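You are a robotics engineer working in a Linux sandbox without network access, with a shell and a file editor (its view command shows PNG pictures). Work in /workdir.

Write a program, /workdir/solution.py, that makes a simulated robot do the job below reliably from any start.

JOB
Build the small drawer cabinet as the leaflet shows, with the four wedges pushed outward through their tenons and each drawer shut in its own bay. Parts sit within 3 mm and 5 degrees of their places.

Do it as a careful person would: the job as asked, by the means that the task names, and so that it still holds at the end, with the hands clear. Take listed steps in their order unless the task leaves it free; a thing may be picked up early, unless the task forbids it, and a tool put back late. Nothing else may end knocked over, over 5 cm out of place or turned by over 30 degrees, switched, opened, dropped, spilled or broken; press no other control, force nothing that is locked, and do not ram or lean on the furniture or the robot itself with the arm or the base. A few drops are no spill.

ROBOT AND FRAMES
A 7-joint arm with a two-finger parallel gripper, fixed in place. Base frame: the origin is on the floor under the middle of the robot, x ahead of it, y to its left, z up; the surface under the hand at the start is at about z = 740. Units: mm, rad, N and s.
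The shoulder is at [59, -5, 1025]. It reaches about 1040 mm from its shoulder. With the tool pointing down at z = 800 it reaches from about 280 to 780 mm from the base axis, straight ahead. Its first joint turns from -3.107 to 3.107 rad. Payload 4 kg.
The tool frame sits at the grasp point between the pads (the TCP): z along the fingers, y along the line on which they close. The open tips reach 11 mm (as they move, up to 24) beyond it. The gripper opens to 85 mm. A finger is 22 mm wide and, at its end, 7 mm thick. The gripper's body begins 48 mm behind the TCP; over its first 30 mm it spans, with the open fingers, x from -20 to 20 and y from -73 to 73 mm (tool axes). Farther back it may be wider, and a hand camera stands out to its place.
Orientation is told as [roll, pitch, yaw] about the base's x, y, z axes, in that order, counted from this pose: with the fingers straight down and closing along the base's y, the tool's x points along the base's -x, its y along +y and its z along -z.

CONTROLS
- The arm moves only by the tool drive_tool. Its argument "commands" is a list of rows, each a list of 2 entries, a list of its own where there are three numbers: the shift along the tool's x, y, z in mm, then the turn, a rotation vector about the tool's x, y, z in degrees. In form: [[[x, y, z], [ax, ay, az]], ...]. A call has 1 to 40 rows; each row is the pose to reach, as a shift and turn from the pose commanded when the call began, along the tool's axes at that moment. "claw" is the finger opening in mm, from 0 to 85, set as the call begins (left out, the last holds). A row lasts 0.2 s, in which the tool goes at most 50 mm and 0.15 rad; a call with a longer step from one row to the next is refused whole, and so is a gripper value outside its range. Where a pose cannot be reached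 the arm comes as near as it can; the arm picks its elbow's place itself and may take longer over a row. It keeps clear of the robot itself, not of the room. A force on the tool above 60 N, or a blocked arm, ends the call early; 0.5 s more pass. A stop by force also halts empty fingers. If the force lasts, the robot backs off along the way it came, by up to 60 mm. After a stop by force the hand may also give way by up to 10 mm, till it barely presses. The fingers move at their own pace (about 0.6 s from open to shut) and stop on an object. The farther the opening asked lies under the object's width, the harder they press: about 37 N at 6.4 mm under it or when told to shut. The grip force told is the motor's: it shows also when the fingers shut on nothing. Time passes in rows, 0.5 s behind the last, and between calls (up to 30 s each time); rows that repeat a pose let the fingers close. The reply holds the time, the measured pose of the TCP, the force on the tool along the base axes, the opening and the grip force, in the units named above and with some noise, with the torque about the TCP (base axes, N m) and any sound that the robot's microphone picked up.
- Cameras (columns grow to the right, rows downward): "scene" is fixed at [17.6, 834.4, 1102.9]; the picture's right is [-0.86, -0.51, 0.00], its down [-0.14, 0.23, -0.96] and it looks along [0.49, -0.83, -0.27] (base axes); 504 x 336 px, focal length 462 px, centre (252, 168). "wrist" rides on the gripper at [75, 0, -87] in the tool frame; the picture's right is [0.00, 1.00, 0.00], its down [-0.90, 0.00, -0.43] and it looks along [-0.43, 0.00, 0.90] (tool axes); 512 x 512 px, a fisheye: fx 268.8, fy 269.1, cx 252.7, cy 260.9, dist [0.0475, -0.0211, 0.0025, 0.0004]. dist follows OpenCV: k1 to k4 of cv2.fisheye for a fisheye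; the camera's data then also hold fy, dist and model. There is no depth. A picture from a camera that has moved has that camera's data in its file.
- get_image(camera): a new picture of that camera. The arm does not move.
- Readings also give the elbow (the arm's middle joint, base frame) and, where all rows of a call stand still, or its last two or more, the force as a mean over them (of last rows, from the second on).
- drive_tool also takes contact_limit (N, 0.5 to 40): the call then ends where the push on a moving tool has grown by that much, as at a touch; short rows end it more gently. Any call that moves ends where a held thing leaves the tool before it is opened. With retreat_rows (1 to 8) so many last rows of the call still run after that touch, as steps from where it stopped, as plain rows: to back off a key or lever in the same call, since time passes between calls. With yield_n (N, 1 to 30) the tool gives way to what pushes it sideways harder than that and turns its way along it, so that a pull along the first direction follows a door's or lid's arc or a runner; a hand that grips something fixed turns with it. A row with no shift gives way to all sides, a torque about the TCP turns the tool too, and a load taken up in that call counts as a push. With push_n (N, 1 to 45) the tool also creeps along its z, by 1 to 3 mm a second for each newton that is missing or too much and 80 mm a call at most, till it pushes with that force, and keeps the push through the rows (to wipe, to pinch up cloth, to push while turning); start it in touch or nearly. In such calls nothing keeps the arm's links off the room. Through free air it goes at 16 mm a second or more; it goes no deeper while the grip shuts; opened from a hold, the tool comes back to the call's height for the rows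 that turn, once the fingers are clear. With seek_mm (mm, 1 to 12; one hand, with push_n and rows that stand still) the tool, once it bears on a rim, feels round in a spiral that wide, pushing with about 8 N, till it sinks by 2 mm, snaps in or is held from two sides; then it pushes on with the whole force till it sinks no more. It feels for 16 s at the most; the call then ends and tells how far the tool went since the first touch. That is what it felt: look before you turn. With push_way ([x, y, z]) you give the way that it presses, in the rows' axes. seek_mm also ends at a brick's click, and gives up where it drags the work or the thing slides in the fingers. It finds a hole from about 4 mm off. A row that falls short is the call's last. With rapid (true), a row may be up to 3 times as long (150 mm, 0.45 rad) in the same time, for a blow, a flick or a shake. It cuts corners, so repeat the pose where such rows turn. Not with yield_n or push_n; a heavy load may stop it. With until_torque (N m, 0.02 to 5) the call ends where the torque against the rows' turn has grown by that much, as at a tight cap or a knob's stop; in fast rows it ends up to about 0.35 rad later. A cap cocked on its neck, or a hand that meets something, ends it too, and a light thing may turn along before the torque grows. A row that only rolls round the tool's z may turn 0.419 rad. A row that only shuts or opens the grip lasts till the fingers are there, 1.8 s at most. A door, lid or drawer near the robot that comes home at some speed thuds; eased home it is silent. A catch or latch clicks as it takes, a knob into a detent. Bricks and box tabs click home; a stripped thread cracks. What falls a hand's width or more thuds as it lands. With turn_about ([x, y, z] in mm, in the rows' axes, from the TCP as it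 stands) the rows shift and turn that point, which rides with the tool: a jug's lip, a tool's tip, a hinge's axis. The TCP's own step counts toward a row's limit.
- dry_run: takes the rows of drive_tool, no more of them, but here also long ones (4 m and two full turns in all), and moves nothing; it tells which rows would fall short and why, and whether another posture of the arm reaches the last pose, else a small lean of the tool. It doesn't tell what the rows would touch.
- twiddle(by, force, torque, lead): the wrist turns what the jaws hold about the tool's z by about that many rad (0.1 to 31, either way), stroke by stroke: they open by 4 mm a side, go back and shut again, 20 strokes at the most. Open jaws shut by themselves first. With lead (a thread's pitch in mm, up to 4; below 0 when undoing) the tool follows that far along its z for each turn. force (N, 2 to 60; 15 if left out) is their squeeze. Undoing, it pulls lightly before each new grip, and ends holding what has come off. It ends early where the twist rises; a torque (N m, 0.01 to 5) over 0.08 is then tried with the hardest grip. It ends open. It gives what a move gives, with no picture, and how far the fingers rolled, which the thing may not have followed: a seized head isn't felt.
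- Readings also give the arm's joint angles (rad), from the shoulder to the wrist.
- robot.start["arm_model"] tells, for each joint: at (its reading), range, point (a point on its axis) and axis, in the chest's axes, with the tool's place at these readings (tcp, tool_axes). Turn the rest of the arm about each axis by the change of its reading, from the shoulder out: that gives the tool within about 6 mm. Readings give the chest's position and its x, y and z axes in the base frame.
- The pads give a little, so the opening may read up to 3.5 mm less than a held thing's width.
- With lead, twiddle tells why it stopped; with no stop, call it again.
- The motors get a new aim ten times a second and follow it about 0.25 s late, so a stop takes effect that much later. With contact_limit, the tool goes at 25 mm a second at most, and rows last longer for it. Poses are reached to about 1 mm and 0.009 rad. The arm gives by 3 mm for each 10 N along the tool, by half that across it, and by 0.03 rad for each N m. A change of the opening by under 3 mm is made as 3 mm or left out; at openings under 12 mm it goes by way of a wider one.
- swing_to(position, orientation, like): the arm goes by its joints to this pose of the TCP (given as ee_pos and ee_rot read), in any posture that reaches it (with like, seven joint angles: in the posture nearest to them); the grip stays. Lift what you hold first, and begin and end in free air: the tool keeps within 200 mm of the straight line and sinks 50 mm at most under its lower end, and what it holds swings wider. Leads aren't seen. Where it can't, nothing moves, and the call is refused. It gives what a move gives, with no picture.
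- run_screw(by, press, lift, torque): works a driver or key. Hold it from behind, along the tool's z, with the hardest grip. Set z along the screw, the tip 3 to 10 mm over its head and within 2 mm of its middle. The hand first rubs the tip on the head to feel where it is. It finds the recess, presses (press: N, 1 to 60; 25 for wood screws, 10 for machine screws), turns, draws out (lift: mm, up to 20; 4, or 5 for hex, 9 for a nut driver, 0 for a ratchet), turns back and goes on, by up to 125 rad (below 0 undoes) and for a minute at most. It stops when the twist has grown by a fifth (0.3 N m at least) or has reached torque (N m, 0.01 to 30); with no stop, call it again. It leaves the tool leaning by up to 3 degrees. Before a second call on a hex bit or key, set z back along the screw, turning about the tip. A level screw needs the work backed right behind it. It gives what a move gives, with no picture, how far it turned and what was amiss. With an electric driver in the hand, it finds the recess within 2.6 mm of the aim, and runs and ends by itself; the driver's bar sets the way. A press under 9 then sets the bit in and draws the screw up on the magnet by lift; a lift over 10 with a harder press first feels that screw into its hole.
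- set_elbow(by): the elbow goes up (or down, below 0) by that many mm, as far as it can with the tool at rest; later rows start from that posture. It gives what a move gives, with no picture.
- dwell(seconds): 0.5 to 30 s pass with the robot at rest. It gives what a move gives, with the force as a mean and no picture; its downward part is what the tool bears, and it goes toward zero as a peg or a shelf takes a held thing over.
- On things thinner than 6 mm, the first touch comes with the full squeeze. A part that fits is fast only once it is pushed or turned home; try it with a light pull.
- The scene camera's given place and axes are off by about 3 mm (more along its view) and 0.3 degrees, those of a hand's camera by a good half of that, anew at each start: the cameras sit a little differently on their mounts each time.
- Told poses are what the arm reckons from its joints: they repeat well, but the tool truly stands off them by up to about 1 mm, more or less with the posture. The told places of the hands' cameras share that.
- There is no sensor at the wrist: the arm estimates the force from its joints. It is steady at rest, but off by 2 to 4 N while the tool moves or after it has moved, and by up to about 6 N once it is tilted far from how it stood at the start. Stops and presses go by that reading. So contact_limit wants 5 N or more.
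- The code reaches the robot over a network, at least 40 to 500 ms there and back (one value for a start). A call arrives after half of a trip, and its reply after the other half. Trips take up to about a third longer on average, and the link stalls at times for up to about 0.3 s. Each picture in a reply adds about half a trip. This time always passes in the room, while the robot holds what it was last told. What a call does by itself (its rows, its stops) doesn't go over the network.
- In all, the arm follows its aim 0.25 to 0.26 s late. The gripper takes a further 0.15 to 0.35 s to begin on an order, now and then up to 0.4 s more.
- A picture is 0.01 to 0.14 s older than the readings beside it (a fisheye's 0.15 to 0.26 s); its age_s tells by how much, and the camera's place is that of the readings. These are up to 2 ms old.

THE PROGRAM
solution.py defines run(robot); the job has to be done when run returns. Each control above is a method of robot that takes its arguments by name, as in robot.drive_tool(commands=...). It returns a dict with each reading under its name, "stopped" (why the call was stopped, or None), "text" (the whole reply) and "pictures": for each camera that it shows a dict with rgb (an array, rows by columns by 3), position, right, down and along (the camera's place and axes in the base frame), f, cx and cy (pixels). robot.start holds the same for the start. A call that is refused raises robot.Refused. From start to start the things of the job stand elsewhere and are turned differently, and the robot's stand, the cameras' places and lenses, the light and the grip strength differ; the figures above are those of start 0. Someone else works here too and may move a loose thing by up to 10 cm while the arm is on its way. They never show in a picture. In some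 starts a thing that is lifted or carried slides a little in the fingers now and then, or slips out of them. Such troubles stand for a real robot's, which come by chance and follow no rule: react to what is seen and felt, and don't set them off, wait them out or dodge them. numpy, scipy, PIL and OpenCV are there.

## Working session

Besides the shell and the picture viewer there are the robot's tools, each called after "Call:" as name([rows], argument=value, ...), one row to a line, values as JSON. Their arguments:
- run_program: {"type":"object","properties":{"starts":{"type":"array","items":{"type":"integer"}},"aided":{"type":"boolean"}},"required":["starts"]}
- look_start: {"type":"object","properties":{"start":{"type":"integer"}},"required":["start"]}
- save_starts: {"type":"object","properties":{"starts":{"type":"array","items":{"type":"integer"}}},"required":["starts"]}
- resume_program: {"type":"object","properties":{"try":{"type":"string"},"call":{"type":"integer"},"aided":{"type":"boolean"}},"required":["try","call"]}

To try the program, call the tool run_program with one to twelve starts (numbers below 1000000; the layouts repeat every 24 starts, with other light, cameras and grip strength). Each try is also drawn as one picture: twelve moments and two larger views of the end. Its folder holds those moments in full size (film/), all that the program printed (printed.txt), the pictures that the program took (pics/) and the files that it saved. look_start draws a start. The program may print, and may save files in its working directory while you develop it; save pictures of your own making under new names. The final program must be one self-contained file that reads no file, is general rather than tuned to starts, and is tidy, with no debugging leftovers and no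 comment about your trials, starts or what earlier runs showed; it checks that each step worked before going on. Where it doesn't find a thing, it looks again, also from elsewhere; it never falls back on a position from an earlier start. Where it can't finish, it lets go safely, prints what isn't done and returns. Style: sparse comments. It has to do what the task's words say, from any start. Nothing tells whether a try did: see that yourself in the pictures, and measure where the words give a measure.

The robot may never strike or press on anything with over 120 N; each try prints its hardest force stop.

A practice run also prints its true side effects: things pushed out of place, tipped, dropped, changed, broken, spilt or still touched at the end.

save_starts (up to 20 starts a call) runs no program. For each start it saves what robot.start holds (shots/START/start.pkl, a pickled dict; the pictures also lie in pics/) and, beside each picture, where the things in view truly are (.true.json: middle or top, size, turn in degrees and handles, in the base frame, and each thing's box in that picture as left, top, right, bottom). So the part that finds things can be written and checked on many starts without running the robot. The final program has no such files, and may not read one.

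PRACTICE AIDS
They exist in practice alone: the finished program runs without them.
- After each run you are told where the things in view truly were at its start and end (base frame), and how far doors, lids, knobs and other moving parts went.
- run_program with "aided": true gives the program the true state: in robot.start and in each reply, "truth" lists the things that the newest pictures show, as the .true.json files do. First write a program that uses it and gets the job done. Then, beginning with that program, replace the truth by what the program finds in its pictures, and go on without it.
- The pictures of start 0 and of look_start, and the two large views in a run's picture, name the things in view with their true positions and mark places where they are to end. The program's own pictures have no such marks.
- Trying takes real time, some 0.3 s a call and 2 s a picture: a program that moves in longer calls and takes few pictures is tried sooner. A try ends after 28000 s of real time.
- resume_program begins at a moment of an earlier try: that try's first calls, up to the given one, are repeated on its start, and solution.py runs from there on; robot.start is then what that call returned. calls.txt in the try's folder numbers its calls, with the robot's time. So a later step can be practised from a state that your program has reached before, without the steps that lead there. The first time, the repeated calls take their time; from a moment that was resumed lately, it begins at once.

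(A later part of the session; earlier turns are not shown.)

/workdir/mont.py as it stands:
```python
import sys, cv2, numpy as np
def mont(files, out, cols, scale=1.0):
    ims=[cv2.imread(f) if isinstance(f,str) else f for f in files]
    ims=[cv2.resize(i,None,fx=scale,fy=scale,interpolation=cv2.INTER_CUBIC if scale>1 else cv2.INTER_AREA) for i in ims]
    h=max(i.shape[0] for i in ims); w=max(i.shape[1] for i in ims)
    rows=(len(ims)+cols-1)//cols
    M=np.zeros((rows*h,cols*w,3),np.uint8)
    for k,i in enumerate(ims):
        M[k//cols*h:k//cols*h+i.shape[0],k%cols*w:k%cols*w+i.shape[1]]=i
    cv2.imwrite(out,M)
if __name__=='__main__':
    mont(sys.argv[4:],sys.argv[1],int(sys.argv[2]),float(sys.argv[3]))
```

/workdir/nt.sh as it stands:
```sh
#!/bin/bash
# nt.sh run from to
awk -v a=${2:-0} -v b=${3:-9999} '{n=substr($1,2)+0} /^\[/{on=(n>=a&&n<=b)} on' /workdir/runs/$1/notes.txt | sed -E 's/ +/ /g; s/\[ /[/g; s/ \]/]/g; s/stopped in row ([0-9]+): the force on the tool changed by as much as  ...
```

```bash
cd /workdir && W=170 ./nt.sh 050_start73 225 470; nproc; uptime
```

```text
[226 565] follow shelf 0.74 227 [-2.21 -0.26 0 0 0 0.24] 
[226 565] follow wedge 0.68 84 [-0.71 0.89 0 0 0 1.74] 
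[226 565] follow wedge 0.69 84 [0.29 1.39 0 0 0 1.9] 
[226 565] inspect shelf 0.74 0.4 
[226 565] == upper shelf [653.52 -170.78 774.95 -0.69 0.] 20 0
[227 566] elbow 16 10 [-0.02 0.91 0.55 1.2 -0.47 1.16 0.88] [-0.07 0.89 0.44 1.2 -0.38 1.13 0.81] [0.48 -0.13 0.27 0 -0.09 0.19]
[229 569] follow shelf 0.83 157 [0.3 0.34 0 0 0 -0.04] 
[231 574] gripped shelf gap 5.7 off [0.2 -0.15 0.15 0.23 -0.29 -0.14] F [0 -0.3 2.2]
[232 575] stop stopped in row 6: the held thing left the tool; the commanded pose is now the measured one off 3.5 0.3 [1.1 0.7 1.] [0 1.01 0.64 1.14 -0.58 1.17 -0.06]
[232 575] TROUBLE the shelf has slipped out ['build', 'lift', 'check_grip']
[232 575] route 22 True
[244 593] sighted shelf 1026 [(1.31, 0), (1.09, 6), (0.84, 20), (0.83, 1), (0.8, 22)] (array([685., -151., 740., -0., 0., -39.]), '')
[252 627] examine [1.31, 1.33] 0.07 [685 -151 740 -0 0 -39.] 
[254 645] overlook 0.54 1113 [-0.02 0.89 0.09] 
[255 649] elbow 25 1 [-1.26 0.42 -1.07 2.29 -0.7 0.36 1.69] [-0.62 0.23 -0.23 2.3 -1.13 0.65 2.13] [0.83 0.28 -0.06 0.13 -0.15 0.02]
[257 652] follow shelf 0.73 227 [-0.57 -0.38 0 0 0 0.07] 
[257 652] follow wedge 0.66 84 [0.24 0.01 0 0 0 0.16] 
[257 652] follow wedge 0.69 84 [0.25 -0.08 0 0 0 0.1] 
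[257 652] inspect shelf 0.73 0.42 
[257 652] == upper shelf [652.43 -171 774.98 -0.68 -0.] 20 0
[258 654] elbow 15 0 [-0.03 0.9 0.54 1.21 -0.46 1.16 0.87] [-0.25 0.86 0.07 1.2 -0.06 1.09 0.61] [0.3 0.02 -0.19 0.08 -0.08 0.02]
[260 657] follow shelf 0.78 157 [0.08 0.15 0 0 0 -0.04] 
[262 662] gripped shelf gap 5.7 off [-0.14 -0.54 0.18 0.17 0 -0.09] F [0.3 -0.4 2.2]
[263 664] room 11.317080476191542
[263 664] route 22 True
[265 669] held shelf 0.46 0.76 140 [0.5 -0.06 -0.53 0.02 0.13 0.04] [-2.86 0.08 -3.87 0.02 10.64 0.16] nominal 
[265 669] cabinet 0.6 0.6 371 [0.27 0.2 -0.13 0.08] [0.27 0.21 0.12] 
[267 671] held shelf 0.79 0.79 136 [0.03 0.01 -0.02 -0 0.05 0.04] [0.08 0.01 0.3 -0 0.35 0.04] nominal 
[267 671] cabinet 0.6 0.61 234 [-0 0.6 0.12 0.14] [0.02 0.59 0.32] 
[268 673] ready upper shelf [0.09 0.18 -0.22 0.1 0.03 -0.01] F [0.4 0.3 0.2]
[270 676] held shelf 0.77 0.77 134 [-0.14 0.08 0.05 0.01 0.02 0.2] [-0.13 0.08 0.07 0.01 0.04 0.2] nominal 
[270 676] cabinet 0.32 0.44 204 [0.1 -0.69 0.04 -0.13] [-0.24 5.72 -2.82] 
[270 676] pushed True F [-4.2 -0.7 2.4] missing [-0.03 -1.08 -0.7] lean [0.05 0.05 0.07] 
[271 679] stop touch row 12 off 26.4 0.4 [-3.7 -3.6 2.7] [0.59 0.44 0.38 1.87 0 0.77 -1.01]
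[272 679] held shelf 0.77 0.78 125 [0.01 0.07 0.52 0.02 -0.22 0.19] [-0.01 0.07 0.49 0.02 -0.29 0.19] nominal 
[272 679] cabinet 0.11 0.17 202 [0.06 0.12 -0.05 -0.01] [3.06 2.79 4.83] 
[272 679] pushed False F [-3.7 -3.6 2.7] missing [-0.77 26.92 -1.73] lean [-0.03 0.23 0.07] 
[272 679] MISS False 0.6910829228677055
[274 685] route 22 True
[276 691] overlook 0.28 216 [2.89 9.5 -3.43] 
[276 691] room 14.049131353197843
[277 723] elbow 29 8 [-1.28 0.45 -1.11 2.29 -0.64 0.33 1.65] [-1.03 0.31 -0.73 2.29 -1 0.5 2.] [0.37 -0.23 0.1 -0.01 -0 -0.03]
[277 723] route 22 True
[279 731] held shelf 0.77 0.84 131 [-0.37 0 -3.19 -0.09 1.43 -0.11] [-0.8 0.03 -6.08 -0.02 -0.65 -0.11] nominal 
[279 731] cabinet 0.56 0.57 358 [-0.52 0.18 -0.01 -0.11] [-0.54 0.21 -0.22] 
[281 734] held shelf 0.86 0.85 132 [0 -0 -0.03 -0.02 -0.03 -0.04] [-0.04 -0 -0.26 -0.02 -0.27 -0.04] nominal 
[281 734] cabinet 0.62 0.62 259 [-0.55 0.66 0.13 -0.07] [-0.58 1.17 -0.25] 
[282 736] ready upper shelf [-0.22 0.4 0 0.12 -0.16 0.32] F [0.1 -1.1 0.4]
[284 738] held shelf 0.84 0.84 130 [0.07 0.01 0.35 0.02 -0.19 -0.04] [0.06 0 0.29 0.02 -0.29 -0.04] nominal 
[284 738] cabinet 0.6 0.66 225 [-0.17 1.23 0.2 0.01] [-0.15 2.01 -0.18] 
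[284 738] pushed True F [0.5 -1 0.3] missing [0.09 0.4 0.12] lean [0.08 -0.01 0.07] 
[286 743] held shelf 0.8 0.81 114 [-0.1 0.02 -0.01 0.01 0.1 -0.01] [-0.09 0.02 0.04 0.01 0.18 -0.01] nominal 
[286 743] cabinet 0.62 0.61 231 [0.89 0.83 0.53 -0.01] [0.95 0.94 -0.06] 
[286 743] pushed True F [-1.6 0.3 1.] missing [0.33 -0.47 0.32] lean [0.18 0.05 0.17] 
[289 749] elbow 36 1 [0.99 0.61 1.02 1.63 -0.43 1.07 -0.73] [0.53 0.46 0.25 1.61 0.05 1 -1.16] [0.17 -0.43 0.21 0.03 0.13 0.14]
[291 754] overlook 0.51 965 [-0.04 0.31 -0.22] 
[291 754] seated upper shelf 0.82 0.84 190 [0.27 0.92 -0.3 0.29 -0.19 0.17] [0.31 1.34 -0.88 0.46 -0.26 0.15] 
[291 754] CHECKPOINT 8 calls 290
[292 757] elbow 38 9 [-1.26 0.49 -1.24 2.18 -0.28 0.37 1.21] [-0.98 0.3 -0.79 2.18 -0.84 0.53 1.75] [0.02 -0.08 -0.32 -0.05 0.08 -0.1]
[294 761] follow divider 0.76 56 [-1.84 -0.98 -0.03 0.07 -0.12 0.08] 
[294 761] follow blue drawer 0.86 216 [0.42 -1.13 0 0 0 -0.17] 
[294 761] follow wedge 0.8 72 [0.44 0.1 0 0 0 -0.43] 
[294 761] == upper divider [348.73 392.2 793.46 0.79 0.] 22 0
[296 764] follow divider 0.75 80 [0.26 -0.14 -0.01 0.03 -0.05 -0.07] 
[298 768] gripped divider gap 8.9 off [-0.14 0.17 0.25 -0.12 -0.33 -0.04] F [-0.4 0.2 1.1]
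[299 771] room 13.708224107187089
[299 771] route 22 True
[301 776] held divider 0.56 0.55 92 [-0.08 1 -0 0 -0 0.03] [-0.08 1.12 0 0 0 0.04] nominal 
[301 776] cabinet 0.48 0.49 885 [-0.2 1.13 0.78 -0.12] [-0.14 1.14 -0.14] 
[303 779] held divider 0.48 0.49 70 [-0.11 0.74 -0 -0 -0 0.03] [-0.1 1.24 -0 -0 -0 0.03] nominal 
[303 779] cabinet 0.56 0.56 868 [-0.11 1.18 1 -0.13] [-0.09 1.19 -0.14] 
[304 781] ready upper divider [-0.33 -0.07 0.14 0.05 -0.07 -0.12] F [-0.2 0.9 0.5]
[305 784] stop touch row 13 off 4.8 0.3 [0.4 0.8 1.7] [0.3 0.65 0.03 1.36 -0.02 1.13 0.48]
[306 784] held divider 0.57 0.56 58 [-0.08 1.05 0 0 -0 0.03] [-0.09 1.19 0 0 -0 0.03] nominal 
[306 784] cabinet 0.55 0.55 786 [-0.11 0.99 0.9 -0.06] [-0.1 1 -0.07] 
[306 784] pushed False F [0.4 0.8 1.7] missing [-0.46 -0.91 -4.41] lean [-0.07 -0 -0.] 
[308 802] held divider 0.55 0.56 62 [-0.06 0.96 -0 0 -0 0.] [-0.06 1.08 -0 0 -0 0.] nominal 
[308 802] cabinet 0.46 0.46 799 [0.82 1.29 0.76 -0.19] [0.94 1.3 -0.22] 
[308 802] FELT [0.19 -3.17 -0.05] [0.27 2.44 -3.3] 
[312 810] overlook 0.48 940 [-2.21 0.41 0.06] 
[312 810] seated upper divider 0.54 0.75 105 [-0.79 -0.84 0.65 0.34 -0.24 0.08] [0.78 -1.87 -3.27 0.38 0.42 0.54] 
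[314 818] overlook 0.44 356 [3.13 -2.97 0.29] 
[314 818] seated upper divider 0.74 0.77 108 [-0.18 -0.35 -0.15 0.08 -0.02 0.44] [0.6 -0.69 1.7 1.76 0.12 0.12] 
[314 818] REDO
[316 827] follow divider 0.71 58 [-0.51 -0.71 0 0 0 0.59] 
[318 832] gripped divider gap 8.9 off [0.01 0.18 -0.01 -0.23 0 0.18] F [0.7 1.2 3.4]
[320 835] room 14.007994243667753
[320 835] route 22 True
[322 837] held divider 0.51 0.51 92 [-0.13 -0.36 -0 0 0.01 0.02] [-0.12 -0.72 -0 0 0 0.01] nominal 
[322 837] cabinet 0.24 0.43 894 [0.56 0 0.03 -0.08] [0.17 4.18 -0.77] 
[322 837] MISS False 0.2589113881519466
[322 837] route 22 True
[324 841] overlook 0.49 603 [-0.82 2.67 -0.31] 
[324 841] room 14.006982688723703
[325 845] elbow 20 0 [-1.04 0.43 -0.92 2.22 -0.76 0.36 1.71] [-0.42 0.28 -0.12 2.23 -1.16 0.64 2.09] [0.15 -0.18 0.18 -0 -0.08 0.03]
[325 845] route 22 True
[327 849] held divider 0.54 0.54 92 [-0.09 0.29 -0 -0 0 0.05] [-0.09 0.35 -0 -0 0 0.05] nominal 
[327 849] cabinet 0.4 0.4 894 [0.96 0.95 0.76 -0.22] [1.08 0.97 -0.25] 
[329 851] held divider 0.48 0.49 72 [-0.09 0.35 -0 -0 0 0.04] [-0.09 0.74 -0 -0 -0 0.04] nominal 
[329 851] cabinet 0.44 0.44 865 [0.76 1.02 0.67 -0.3] [0.93 1.03 -0.36] 
[330 853] ready upper divider [0.45 0.42 -0.54 0.06 0 0.25] F [-0.7 0.8 1.2]
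[331 857] stop touch row 13 off 6.1 0.3 [0.4 0.7 2.3] [0.5 0.67 0.4 1.37 -0.27 1.16 0.66]
[332 857] held divider 0.56 0.56 60 [-0.08 0.33 0 0 0 0.04] [-0.08 0.37 0 0 0 0.04] nominal 
[332 857] cabinet 0.49 0.49 802 [-0.32 1.11 0.65 0.19] [-0.41 1.12 0.22] 
[332 857] pushed False F [0.4 0.7 2.3] missing [-2.45 0.03 -5.73] lean [-0.03 0.03 0.] 
[334 874] held divider 0.56 0.56 60 [-0.08 0.35 -0 -0 0 0.05] [-0.08 0.37 -0 -0 0 0.05] nominal 
[334 874] cabinet 0.43 0.45 785 [-1.06 0.94 0.64 0.29] [-2.36 1.11 0.61] 
[334 874] FELT [0.84 -1.44 -0.98] [-4.35 0.89 -3.56] 
[338 883] overlook 0.48 918 [-0.12 0.31 -0.03] 
[338 883] seated upper divider 0.41 0.47 136 [0.11 0.11 0.39 0.38 -0.17 0.04] [0.59 0.66 3.28 2.41 1.2 -0.23] 
[340 891] overlook 0.43 614 [1.66 -1.1 -0.23] 
[340 891] seated upper divider 0.31 0.52 109 [0.01 0.05 0.29 -0.09 -0.14 -0.43] [0.48 0.61 6.72 1.5 1.29 0.53] 
[340 891] REDO
[342 900] follow divider 0.64 60 [0.58 1.41 -0 -0 0 0.5] 
[344 904] gripped divider gap 8.9 off [0.11 0.51 -0.27 0.11 -0.11 0.05] F [-0.1 1.1 2.2]
[346 908] room 14.049048526742329
[346 908] route 22 True
[348 909] held divider 0.39 0.4 92 [0.14 0.73 0 0 -0.05 -0.05] [0.14 0.82 0 0 -0.05 -0.05] nominal 
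[348 909] cabinet 0.3 0.36 909 [-1.24 0.43 0.42 -0.56] [-1.64 2.48 0.56] 
[348 909] MISS False -0.15436242411272502
[348 909] route 22 True
[350 914] overlook 0.45 598 [-0.09 0.88 0.29] 
[350 914] LEANS right side 0.5970884448620092 2.4186916089577393
[350 914] TROUBLE a side leans ['build', 'secure', 'put_in']
[350 914] route 22 True
[352 921] held divider 0.46 0.46 92 [0.04 0.57 -0 -0 0.03 -0.] [0.05 0.71 -0 -0 0.03 -0.] nominal 
[352 921] follow wedge 0.82 72 [0.49 -0.11 0 0 0 -1.04] 
[352 921] follow wedge 0.71 84 [0.34 -0.68 0 0 0 -1.46] 
[352 921] follow wedge 0.61 84 [-0.16 -0.42 0 0 0 -1.67] 
[354 925] stop touch row 8 off 8.4 0.8 [-0.2 0.8 2.1] [-0.04 0.85 0.07 1.41 -0.05 0.87 2.48]
[354 925] TROUBLE (early) 8.348164863655938
[355 927] route 22 True
[357 934] held divider 0.35 0.37 92 [0.05 0.78 -0 0 0.02 0.03] [0.06 1.02 -0 0 0.02 0.02] nominal 
[357 934] follow wedge 0.81 72 [-0.34 -0.6 0 0 0 -0.38] 
[359 938] stop touch row 5 off 21.1 0.4 [-1.1 -0.6 2.4] [1.13 0.72 0.33 1.65 -0.29 0.85 0.11]
[371 951] sighted divider 323 [(1.15, 11), (1.15, 11), (1.03, 12), (0.99, 14), (0.83, 0)] (array([345., 387., 757., -11., -0., -44.]), '')
[381 967] examine [1.15, 1.19] 0.0 [345 386 757 12 1 136.] 
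[384 986] follow top 0.89 252 [-1.36 -1.02 0 0 0 0.05] 
[386 994] follow blue drawer 0.68 167 [-0.7 -1.38 0 0 0 -0.19] 
[386 994] inspect blue drawer 0.68 0.34 
[388 999] follow red drawer 0.73 167 [-1.51 -0.83 0 0 0 0.1] 
[388 999] inspect red drawer 0.73 0.38 
[390 1003] follow yellow drawer 0.76 167 [-0.42 0.61 0 0 0 0.14] 
[390 1003] follow wedge 0.84 72 [0.41 0.89 0 0 0 1.46] 
[390 1003] inspect yellow drawer 0.76 0.27 
[392 1008] follow wedge 0.68 68 [-0 0.78 0 0 0 -0.27] 
[392 1008] follow wedge 0.81 42 [0.62 -0.81 0 0 0 0.13] 
[392 1008] inspect wedge 0.68 0.31 
[394 1010] follow wedge 0.73 68 [0.07 0.4 0 0 0 1.06] 
[394 1010] follow wedge 0.69 84 [-0.81 1.01 0 0 0 0.92] 
[394 1010] inspect wedge 0.73 0.31 
[395 1013] elbow 17 0 [0.09 0.9 0.54 1.36 -0.53 1.36 -0.1] [-0.13 0.85 0.12 1.35 -0.24 1.27 -0.32] [0.6 -0.06 0.08 -0.06 0.06 0.07]
[397 1017] overlook 0.46 614 [-1.31 0.61 0.] 
[397 1017] LEANS right side 0.5925461872549619 2.697189778604997
[398 1022] elbow 46 0 [-1.17 0.56 -1.16 2.21 -0.21 0.27 1.17] [-0.4 0.28 -0.09 2.23 -1.17 0.65 2.1] [-0.01 -0.12 0.23 0.08 -0.01 0.08]
[406 1040] overlook 0.46 614 [-0.53 -0.22 0.12] 
[406 1040] LEANS right side 0.6144549914813182 2.774514662276971
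[406 1040] TROUBLE a side does not stand upright ['build', 'straighten']
[408 1043] overlook 0.47 612 [-0.14 -0.07 -0.01] 
[408 1043] LEANS right side 0.6214253532784081 2.8472890782857303
[416 1063] overlook 0.47 614 [0.22 -0.15 -0.02] 
[416 1063] LEANS right side 0.6149847658576263 2.808438725542172
[416 1063] TROUBLE a side does not stand upright ['build', 'straighten']
[418 1066] overlook 0.47 614 [0.15 0.02 -0.04] 
[418 1066] LEANS right side 0.61034210779503 2.7462481590020866
[426 1086] overlook 0.44 614 [-0.16 0.34 0.03] 
[426 1086] LEANS right side 0.6042415410786957 2.880569823461802
[426 1086] TROUBLE a side does not stand upright ['build', 'straighten']
[428 1088] overlook 0.45 614 [-0.1 0.1 0.08] 
[428 1088] LEANS right side 0.6031921454248788 2.905960042280053
[436 1108] overlook 0.45 612 [0.4 0.07 0.02] 
[436 1108] LEANS right side 0.5968338686153126 3.0472385864911975
[436 1108] TROUBLE a side does not stand upright ['build', 'straighten']
[438 1111] overlook 0.45 612 [-0.11 -0.03 0.02] 
[438 1111] LEANS right side 0.5968380892492181 3.0414597970338884
[445 1129] elbow 18 0 [-0.11 0.81 -0.59 0.95 0.42 1.48 1.96] [0.12 0.74 -0.02 0.96 0.02 1.43 2.18] [0.31 0.1 0.13 0 -0.11 0.03]
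[447 1134] overlook 0.43 614 [0.15 -0.02 0.06] 
[447 1134] LEANS right side 0.5942860526338123 2.620213429616212
[447 1134] TROUBLE a side does not stand upright ['build', 'straighten']
[449 1136] overlook 0.43 614 [-0.02 0.06 -0.02] 
[449 1136] LEANS right side 0.5999138876233906 2.592223372374142
[457 1156] overlook 0.43 614 [-0.08 0.39 0.05] 
[457 1156] LEANS right side 0.6018688922620548 2.796928938591332
[457 1156] TROUBLE a side does not stand upright ['build', 'straighten']
[459 1159] overlook 0.44 612 [-0.07 -0.19 -0.04] 
[459 1159] LEANS right side 0.5827032205745117 2.7347853012032988
[467 1179] overlook 0.44 614 [-0.21 0.02 0.05] 
[467 1179] LEANS right side 0.6063672129066416 2.4643793600101263
[467 1179] TROUBLE a side does not stand upright ['build', 'straighten']
[467 1179] FAILED a side does not stand upright
[469 1186] wall 2746 cpu 245
2
 05:11:56 up 19:08,  0 users,  load average: 0.06, 0.45, 0.68
```

```bash
cd /workdir && ls runs/050_start73/pics | awk -F_ '$1>=265 && $1<=400' | tr '\n' ' '; ls runs/050_start73; cat dev.py | head -60
```

```text
265_wrist.json 265_wrist.png 268_wrist.json 268_wrist.png 275_wrist.json 275_wrist.png 278_wrist.json 278_wrist.png 280_wrist.json 280_wrist.png 282_wrist.json 282_wrist.png 284_wrist.json 284_wrist.png 286_wrist.json 286_wrist.png 288_wrist.json 288_wrist.png 291_wrist.json 291_wrist.png 293_wrist.json 293_wrist.png 295_wrist.json 295_wrist.png 298_wrist.json 298_wrist.png 302_wrist.json 302_wrist.png 307_wrist.json 307_wrist.png 309_wrist.json 309_wrist.png 312_wrist.json 312_wrist.png 314_wrist.json 314_wrist.png 319_wrist.json 319_wrist.png 323_wrist.json 323_wrist.png 325_wrist.json 325_wrist.png 328_wrist.json 328_wrist.png 330_wrist.json 330_wrist.png 335_wrist.json 335_wrist.png 338_wrist.json 338_wrist.png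 340_wrist.json 340_wrist.png 346_wrist.json 346_wrist.png 348_wrist.json 348_wrist.png 351_wrist.json 351_wrist.png 353_wrist.json 353_wrist.png 357_wrist.json 357_wrist.png 360_wrist.json 360_wrist.png 362_wrist.json 362_wrist.png 368_wrist.json 368_wrist.png 370_wrist.json 370_wrist.png 373_wrist.json 373_wrist.png 375_wrist.json 375_wrist.png 378_wrist.json 378_wrist.png 381_wrist.json 381_wrist.png 385_wrist.json 385_wrist.png 387_wrist.json 387_wrist.png 389_wrist.json 389_wrist.png 395_wrist.json 395_wrist.png 397_wrist.json 397_wrist.png 400_wrist.json 400_wrist.png calls.txt
dump_170.pkl
dump_181.pkl
dump_244.pkl
dump_252.pkl
dump_371.pkl
dump_381.pkl
film
film.png
log.pkl
notes.txt
pics
printed.txt
solution.py
state_00.pkl
state_01.pkl
state_02.pkl
state_03.pkl
state_04.pkl
state_05.pkl
state_06.pkl
state_07.pkl
state_08.pkl
import glob, json, os, pickle, sys, time
src=''.join(open(f).read() for f in sorted(glob.glob('/workdir/src/*.py')))
exec(compile(src,'src','exec'),globals())
np.set_printoptions(precision=2,suppress=True,linewidth=170)
from mont import mont
from lib0 import loadpic
CAM=frame((75,0,-87),rot=np.array([[0,1,0],[-0.9015,0,-0.4328],[-0.4328,0,0.9015]]).T)
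def oldview(f,gap,mount):
    p=loadpic(f); ax=np.array([p[k] for k in('right','down','along')]).T
    return View(p,CAM,gap,mount)
def draw(v,items,scale=2,crop=None,others=(),gain=1.0):
    rgb=255*(v.rgb/255)**(1/gain)
    im=cv2.resize(np.clip(rgb,0,255).astype(np.uint8)[:,:,::-1],None,fx=scale,fy=scale,interpolation=cv2.INTER_CUBIC).copy()
    cs,_=cv2.findContours(v.open,cv2.RETR_LIST,cv2.CHAIN_APPROX_NONE)
    cv2.drawContours(im,[c*scale for c in cs],-1,(255,0,0),1)
    alluv=[]
    for shape,T in items:
        e=Edges(v,shape,T,list(others),4)
        if not e.count: continue
        o,w=e.match(1.0); alluv.append(e.uv)
        for uv,ww in zip(e.uv,w):
            cv2.circle(im,tuple(((uv+0.5)*scale-0.5).round().astype(int).tolist()),1,(0,255,0) if ww>0.4 else (0,0,255),-1)
    if crop and alluv:
        u=np.vstack(alluv); c=(u.min(0)+u.max(0))/2; c=np.clip(c,crop/2,512-crop/2); x0,y0=((c-crop/2)*scale).astype(int)
        im=im[y0:y0+crop*scale,x0:x0+crop*scale]
    return im
def pose(T): return np.r_[T[:3,3],np.degrees(Rotation.from_matrix(T[:3,:3]).as_euler('xyz'))]
def orth(view,o,u,v,ur,vr,S=6,tick=10,gain=1.0):
    o,u,v=[np.array(a,float) for a in (o,u,v)]
    U,V=np.meshgrid(np.arange(ur[0]*S,ur[1]*S)/S,np.arange(vr[0]*S,vr[1]*S)/S)
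    uv=view.project(o+U[...,None]*u+V[...,None]*v).astype(np.float32)
    im=cv2.remap(view.rgb[:,:,::-1],uv[...,0],uv[...,1],cv2.INTER_CUBIC)
    im=np.clip(255*(np.clip(im,0,255)/255.)**(1/gain),0,255).astype(np.uint8).copy()
    for a in range(int(np.ceil(ur[0]/tick))*tick,int(ur[1]),tick):
        x=int((a-ur[0])*S); cv2.putText(im,str(a),(x-10,12),0,0.4,(255,255,0),1)
        for b in range(int(np.ceil(vr[0]/tick))*tick,int(vr[1]),tick):
            y=int((b-vr[0])*S); cv2.drawMarker(im,(x,y),(255,0,255),0,5,1)
    for b in range(int(np.ceil(vr[0]/tick))*tick,int(vr[1]),tick):
        cv2.putText(im,str(b),(0,int((b-vr[0])*S)+4),0,0.4,(255,255,0),1)
    return im
KIND={'cabinet plinth':('plinth',0),'left cabinet side':('left side',24),'right cabinet side':('right side',24),'white back panel':('back',6),'brown divider':('divider',10),'lipped shelf':('shelf',0),'crested top board':('top',0),'dark wedge':('wedge',0),'blue drawer':('blue drawer',0),'red drawer':('red drawer',0),'yellow drawer':('yellow drawer',0)}
def truth_pose(t):
    kind,z=KIND[t['name']]; T=frame(t['centre'][:2]+[TABLE+z],t['yaw']-(90 if kind=='wedge' else 0))
    if kind in DRAWERS: T=T@frame((0,8,0))
    return kind,T
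def truths(lists):
    out=[]
    for l in lists:
        for t in l:
            if t['name'] not in KIND: continue
            k,T=truth_pose(t)
            if not any(k==k2 and apart(T,T2)[0]<8 for k2,T2 in out): out.append((k,T))
    return out
def survey(run):
    L=pickle.load(open(f'runs/{run}/log.pkl','rb')); fs=sorted(glob.glob(f'runs/{run}/pics/*_wrist.png'))[1:]
    mount=np.eye(4); return [View(loadpic(f),HAND_EYE,0,mount) for f in fs], truths([d['truth'] for _,_,d in L if 'truth' in d]), L
def shape_of(k): return SHAPES[k]
def note(*a): print(*a)
def versus(*a): return ''
def runviews(run,mount=None):
```

```bash
cd /workdir && sed -n 262,300p runs/050_start73/calls.txt | cut -c1-160; ls runs/050_start73/pics | wc -l; ls runs/050_start73/pics | tail -3; cat mont.py
```

```text
262 664.0 s drive_tool
263 668.6 s drive_tool
264 668.7 s get_image
265 670.8 s drive_tool
266 671.0 s get_image
267 672.9 s drive_tool
268 675.5 s drive_tool
269 675.7 s get_image
270 679.2 s drive_tool
271 679.4 s get_image
272 683.1 s drive_tool
273 684.7 s drive_tool
274 691.3 s drive_tool
275 691.4 s get_image
276 723.3 s set_elbow
277 731.3 s drive_tool
278 731.4 s get_image
279 733.5 s drive_tool
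280 733.7 s get_image
281 735.6 s drive_tool
282 738.3 s drive_tool
283 738.5 s get_image
284 742.7 s drive_tool
285 742.9 s get_image
286 744.5 s drive_tool
287 746.6 s drive_tool
288 749.1 s set_elbow
289 753.9 s drive_tool
290 754.0 s get_image
291 757.3 s set_elbow
292 761.2 s drive_tool
293 761.3 s get_image
294 763.7 s drive_tool
295 763.8 s get_image
296 766.8 s drive_tool
297 768.1 s drive_tool
298 770.6 s drive_tool
299 776.5 s drive_tool
300 776.6 s get_image
304
511_wrist.png
519_wrist.json
519_wrist.png
import sys, cv2, numpy as np
def mont(files, out, cols, scale=1.0):
    ims=[cv2.imread(f) if isinstance(f,str) else f for f in files]
    ims=[cv2.resize(i,None,fx=scale,fy=scale,interpolation=cv2.INTER_CUBIC if scale>1 else cv2.INTER_AREA) for i in ims]
    h=max(i.shape[0] for i in ims); w=max(i.shape[1] for i in ims)
    rows=(len(ims)+cols-1)//cols
    M=np.zeros((rows*h,cols*w,3),np.uint8)
    for k,i in enumerate(ims):
        M[k//cols*h:k//cols*h+i.shape[0],k%cols*w:k%cols*w+i.shape[1]]=i
    cv2.imwrite(out,M)
if __name__=='__main__':
    mont(sys.argv[4:],sys.argv[1],int(sys.argv[2]),float(sys.argv[3]))
```

```bash
cd /workdir && grep -c get_image runs/050_start73/calls.txt; ls runs/050_start73/pics/*_wrist.png | wc -l; ./r - <<'E'
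import glob
from mont import mont
calls=[int(l.split()[0]) for l in open('runs/050_start73/calls.txt') if 'get_image' in l]
fs=sorted(glob.glob('runs/050_start73/pics/*_wrist.png'))
fs=fs[len(fs)-len(calls):]
d=dict(zip(calls,fs))
sel=[266,269,271,275,280,285,290,305,311,313,349,396]
print([ (c,d.get(c)) for c in sel])
mont([d[c] for c in sel if c in d],'tmp/m73.png',4,1.0)
E
```

```text
150
151
[(266, 'runs/050_start73/pics/309_wrist.png'), (269, 'runs/050_start73/pics/312_wrist.png'), (271, 'runs/050_start73/pics/314_wrist.png'), (275, 'runs/050_start73/pics/319_wrist.png'), (280, 'runs/050_start73/pics/325_wrist.png'), (285, 'runs/050_start73/pics/330_wrist.png'), (290, 'runs/050_start73/pics/335_wrist.png'), (305, 'runs/050_start73/pics/351_wrist.png'), (311, 'runs/050_start73/pics/357_wrist.png'), (313, 'runs/050_start73/pics/360_wrist.png'), (349, 'runs/050_start73/pics/397_wrist.png'), (396, 'runs/050_start73/pics/446_wrist.png')]
```

View /workdir/tmp/m73.png

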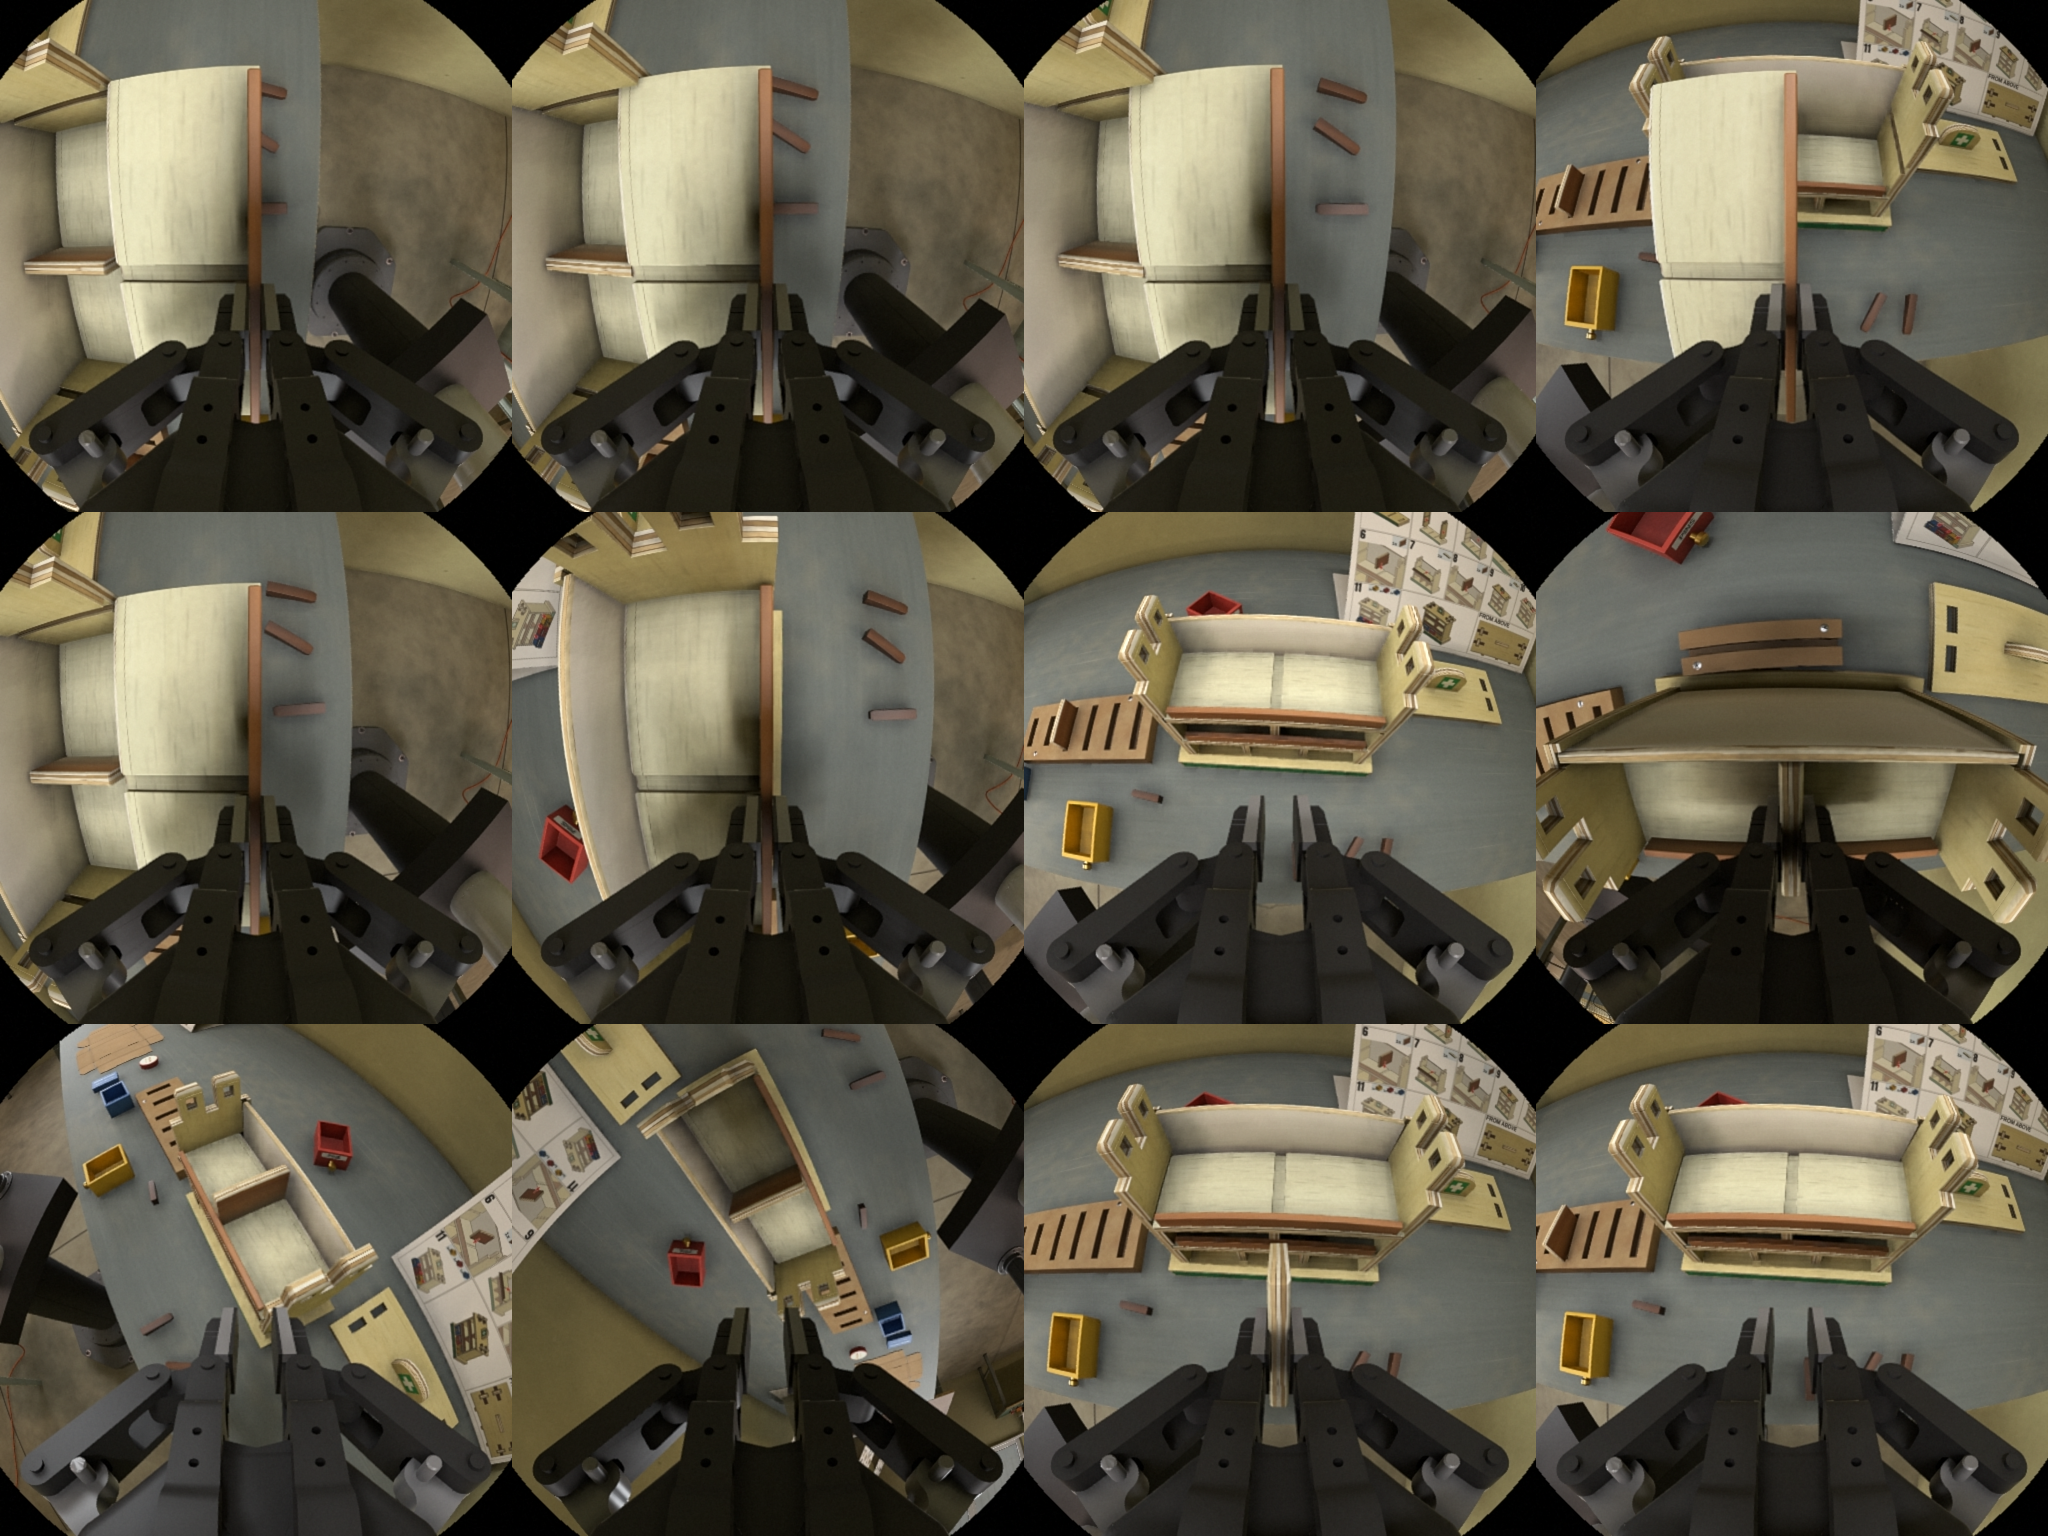

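```bash
cd /workdir && ./r - <<'E'
import cv2
from mont import mont
ims=[]
for n in (335,357,397,446):
    im=cv2.imread(f'runs/050_start73/pics/{n}_wrist.png')
    im=im[50:290,70:440] if n!=357 else im[30:330,120:400]
    ims.append(cv2.resize(im,None,fx=2.7,fy=2.7,interpolation=cv2.INTER_CUBIC))
mont(ims,'tmp/m73.png',2,1.0)
E
```

```text
(no output)
```

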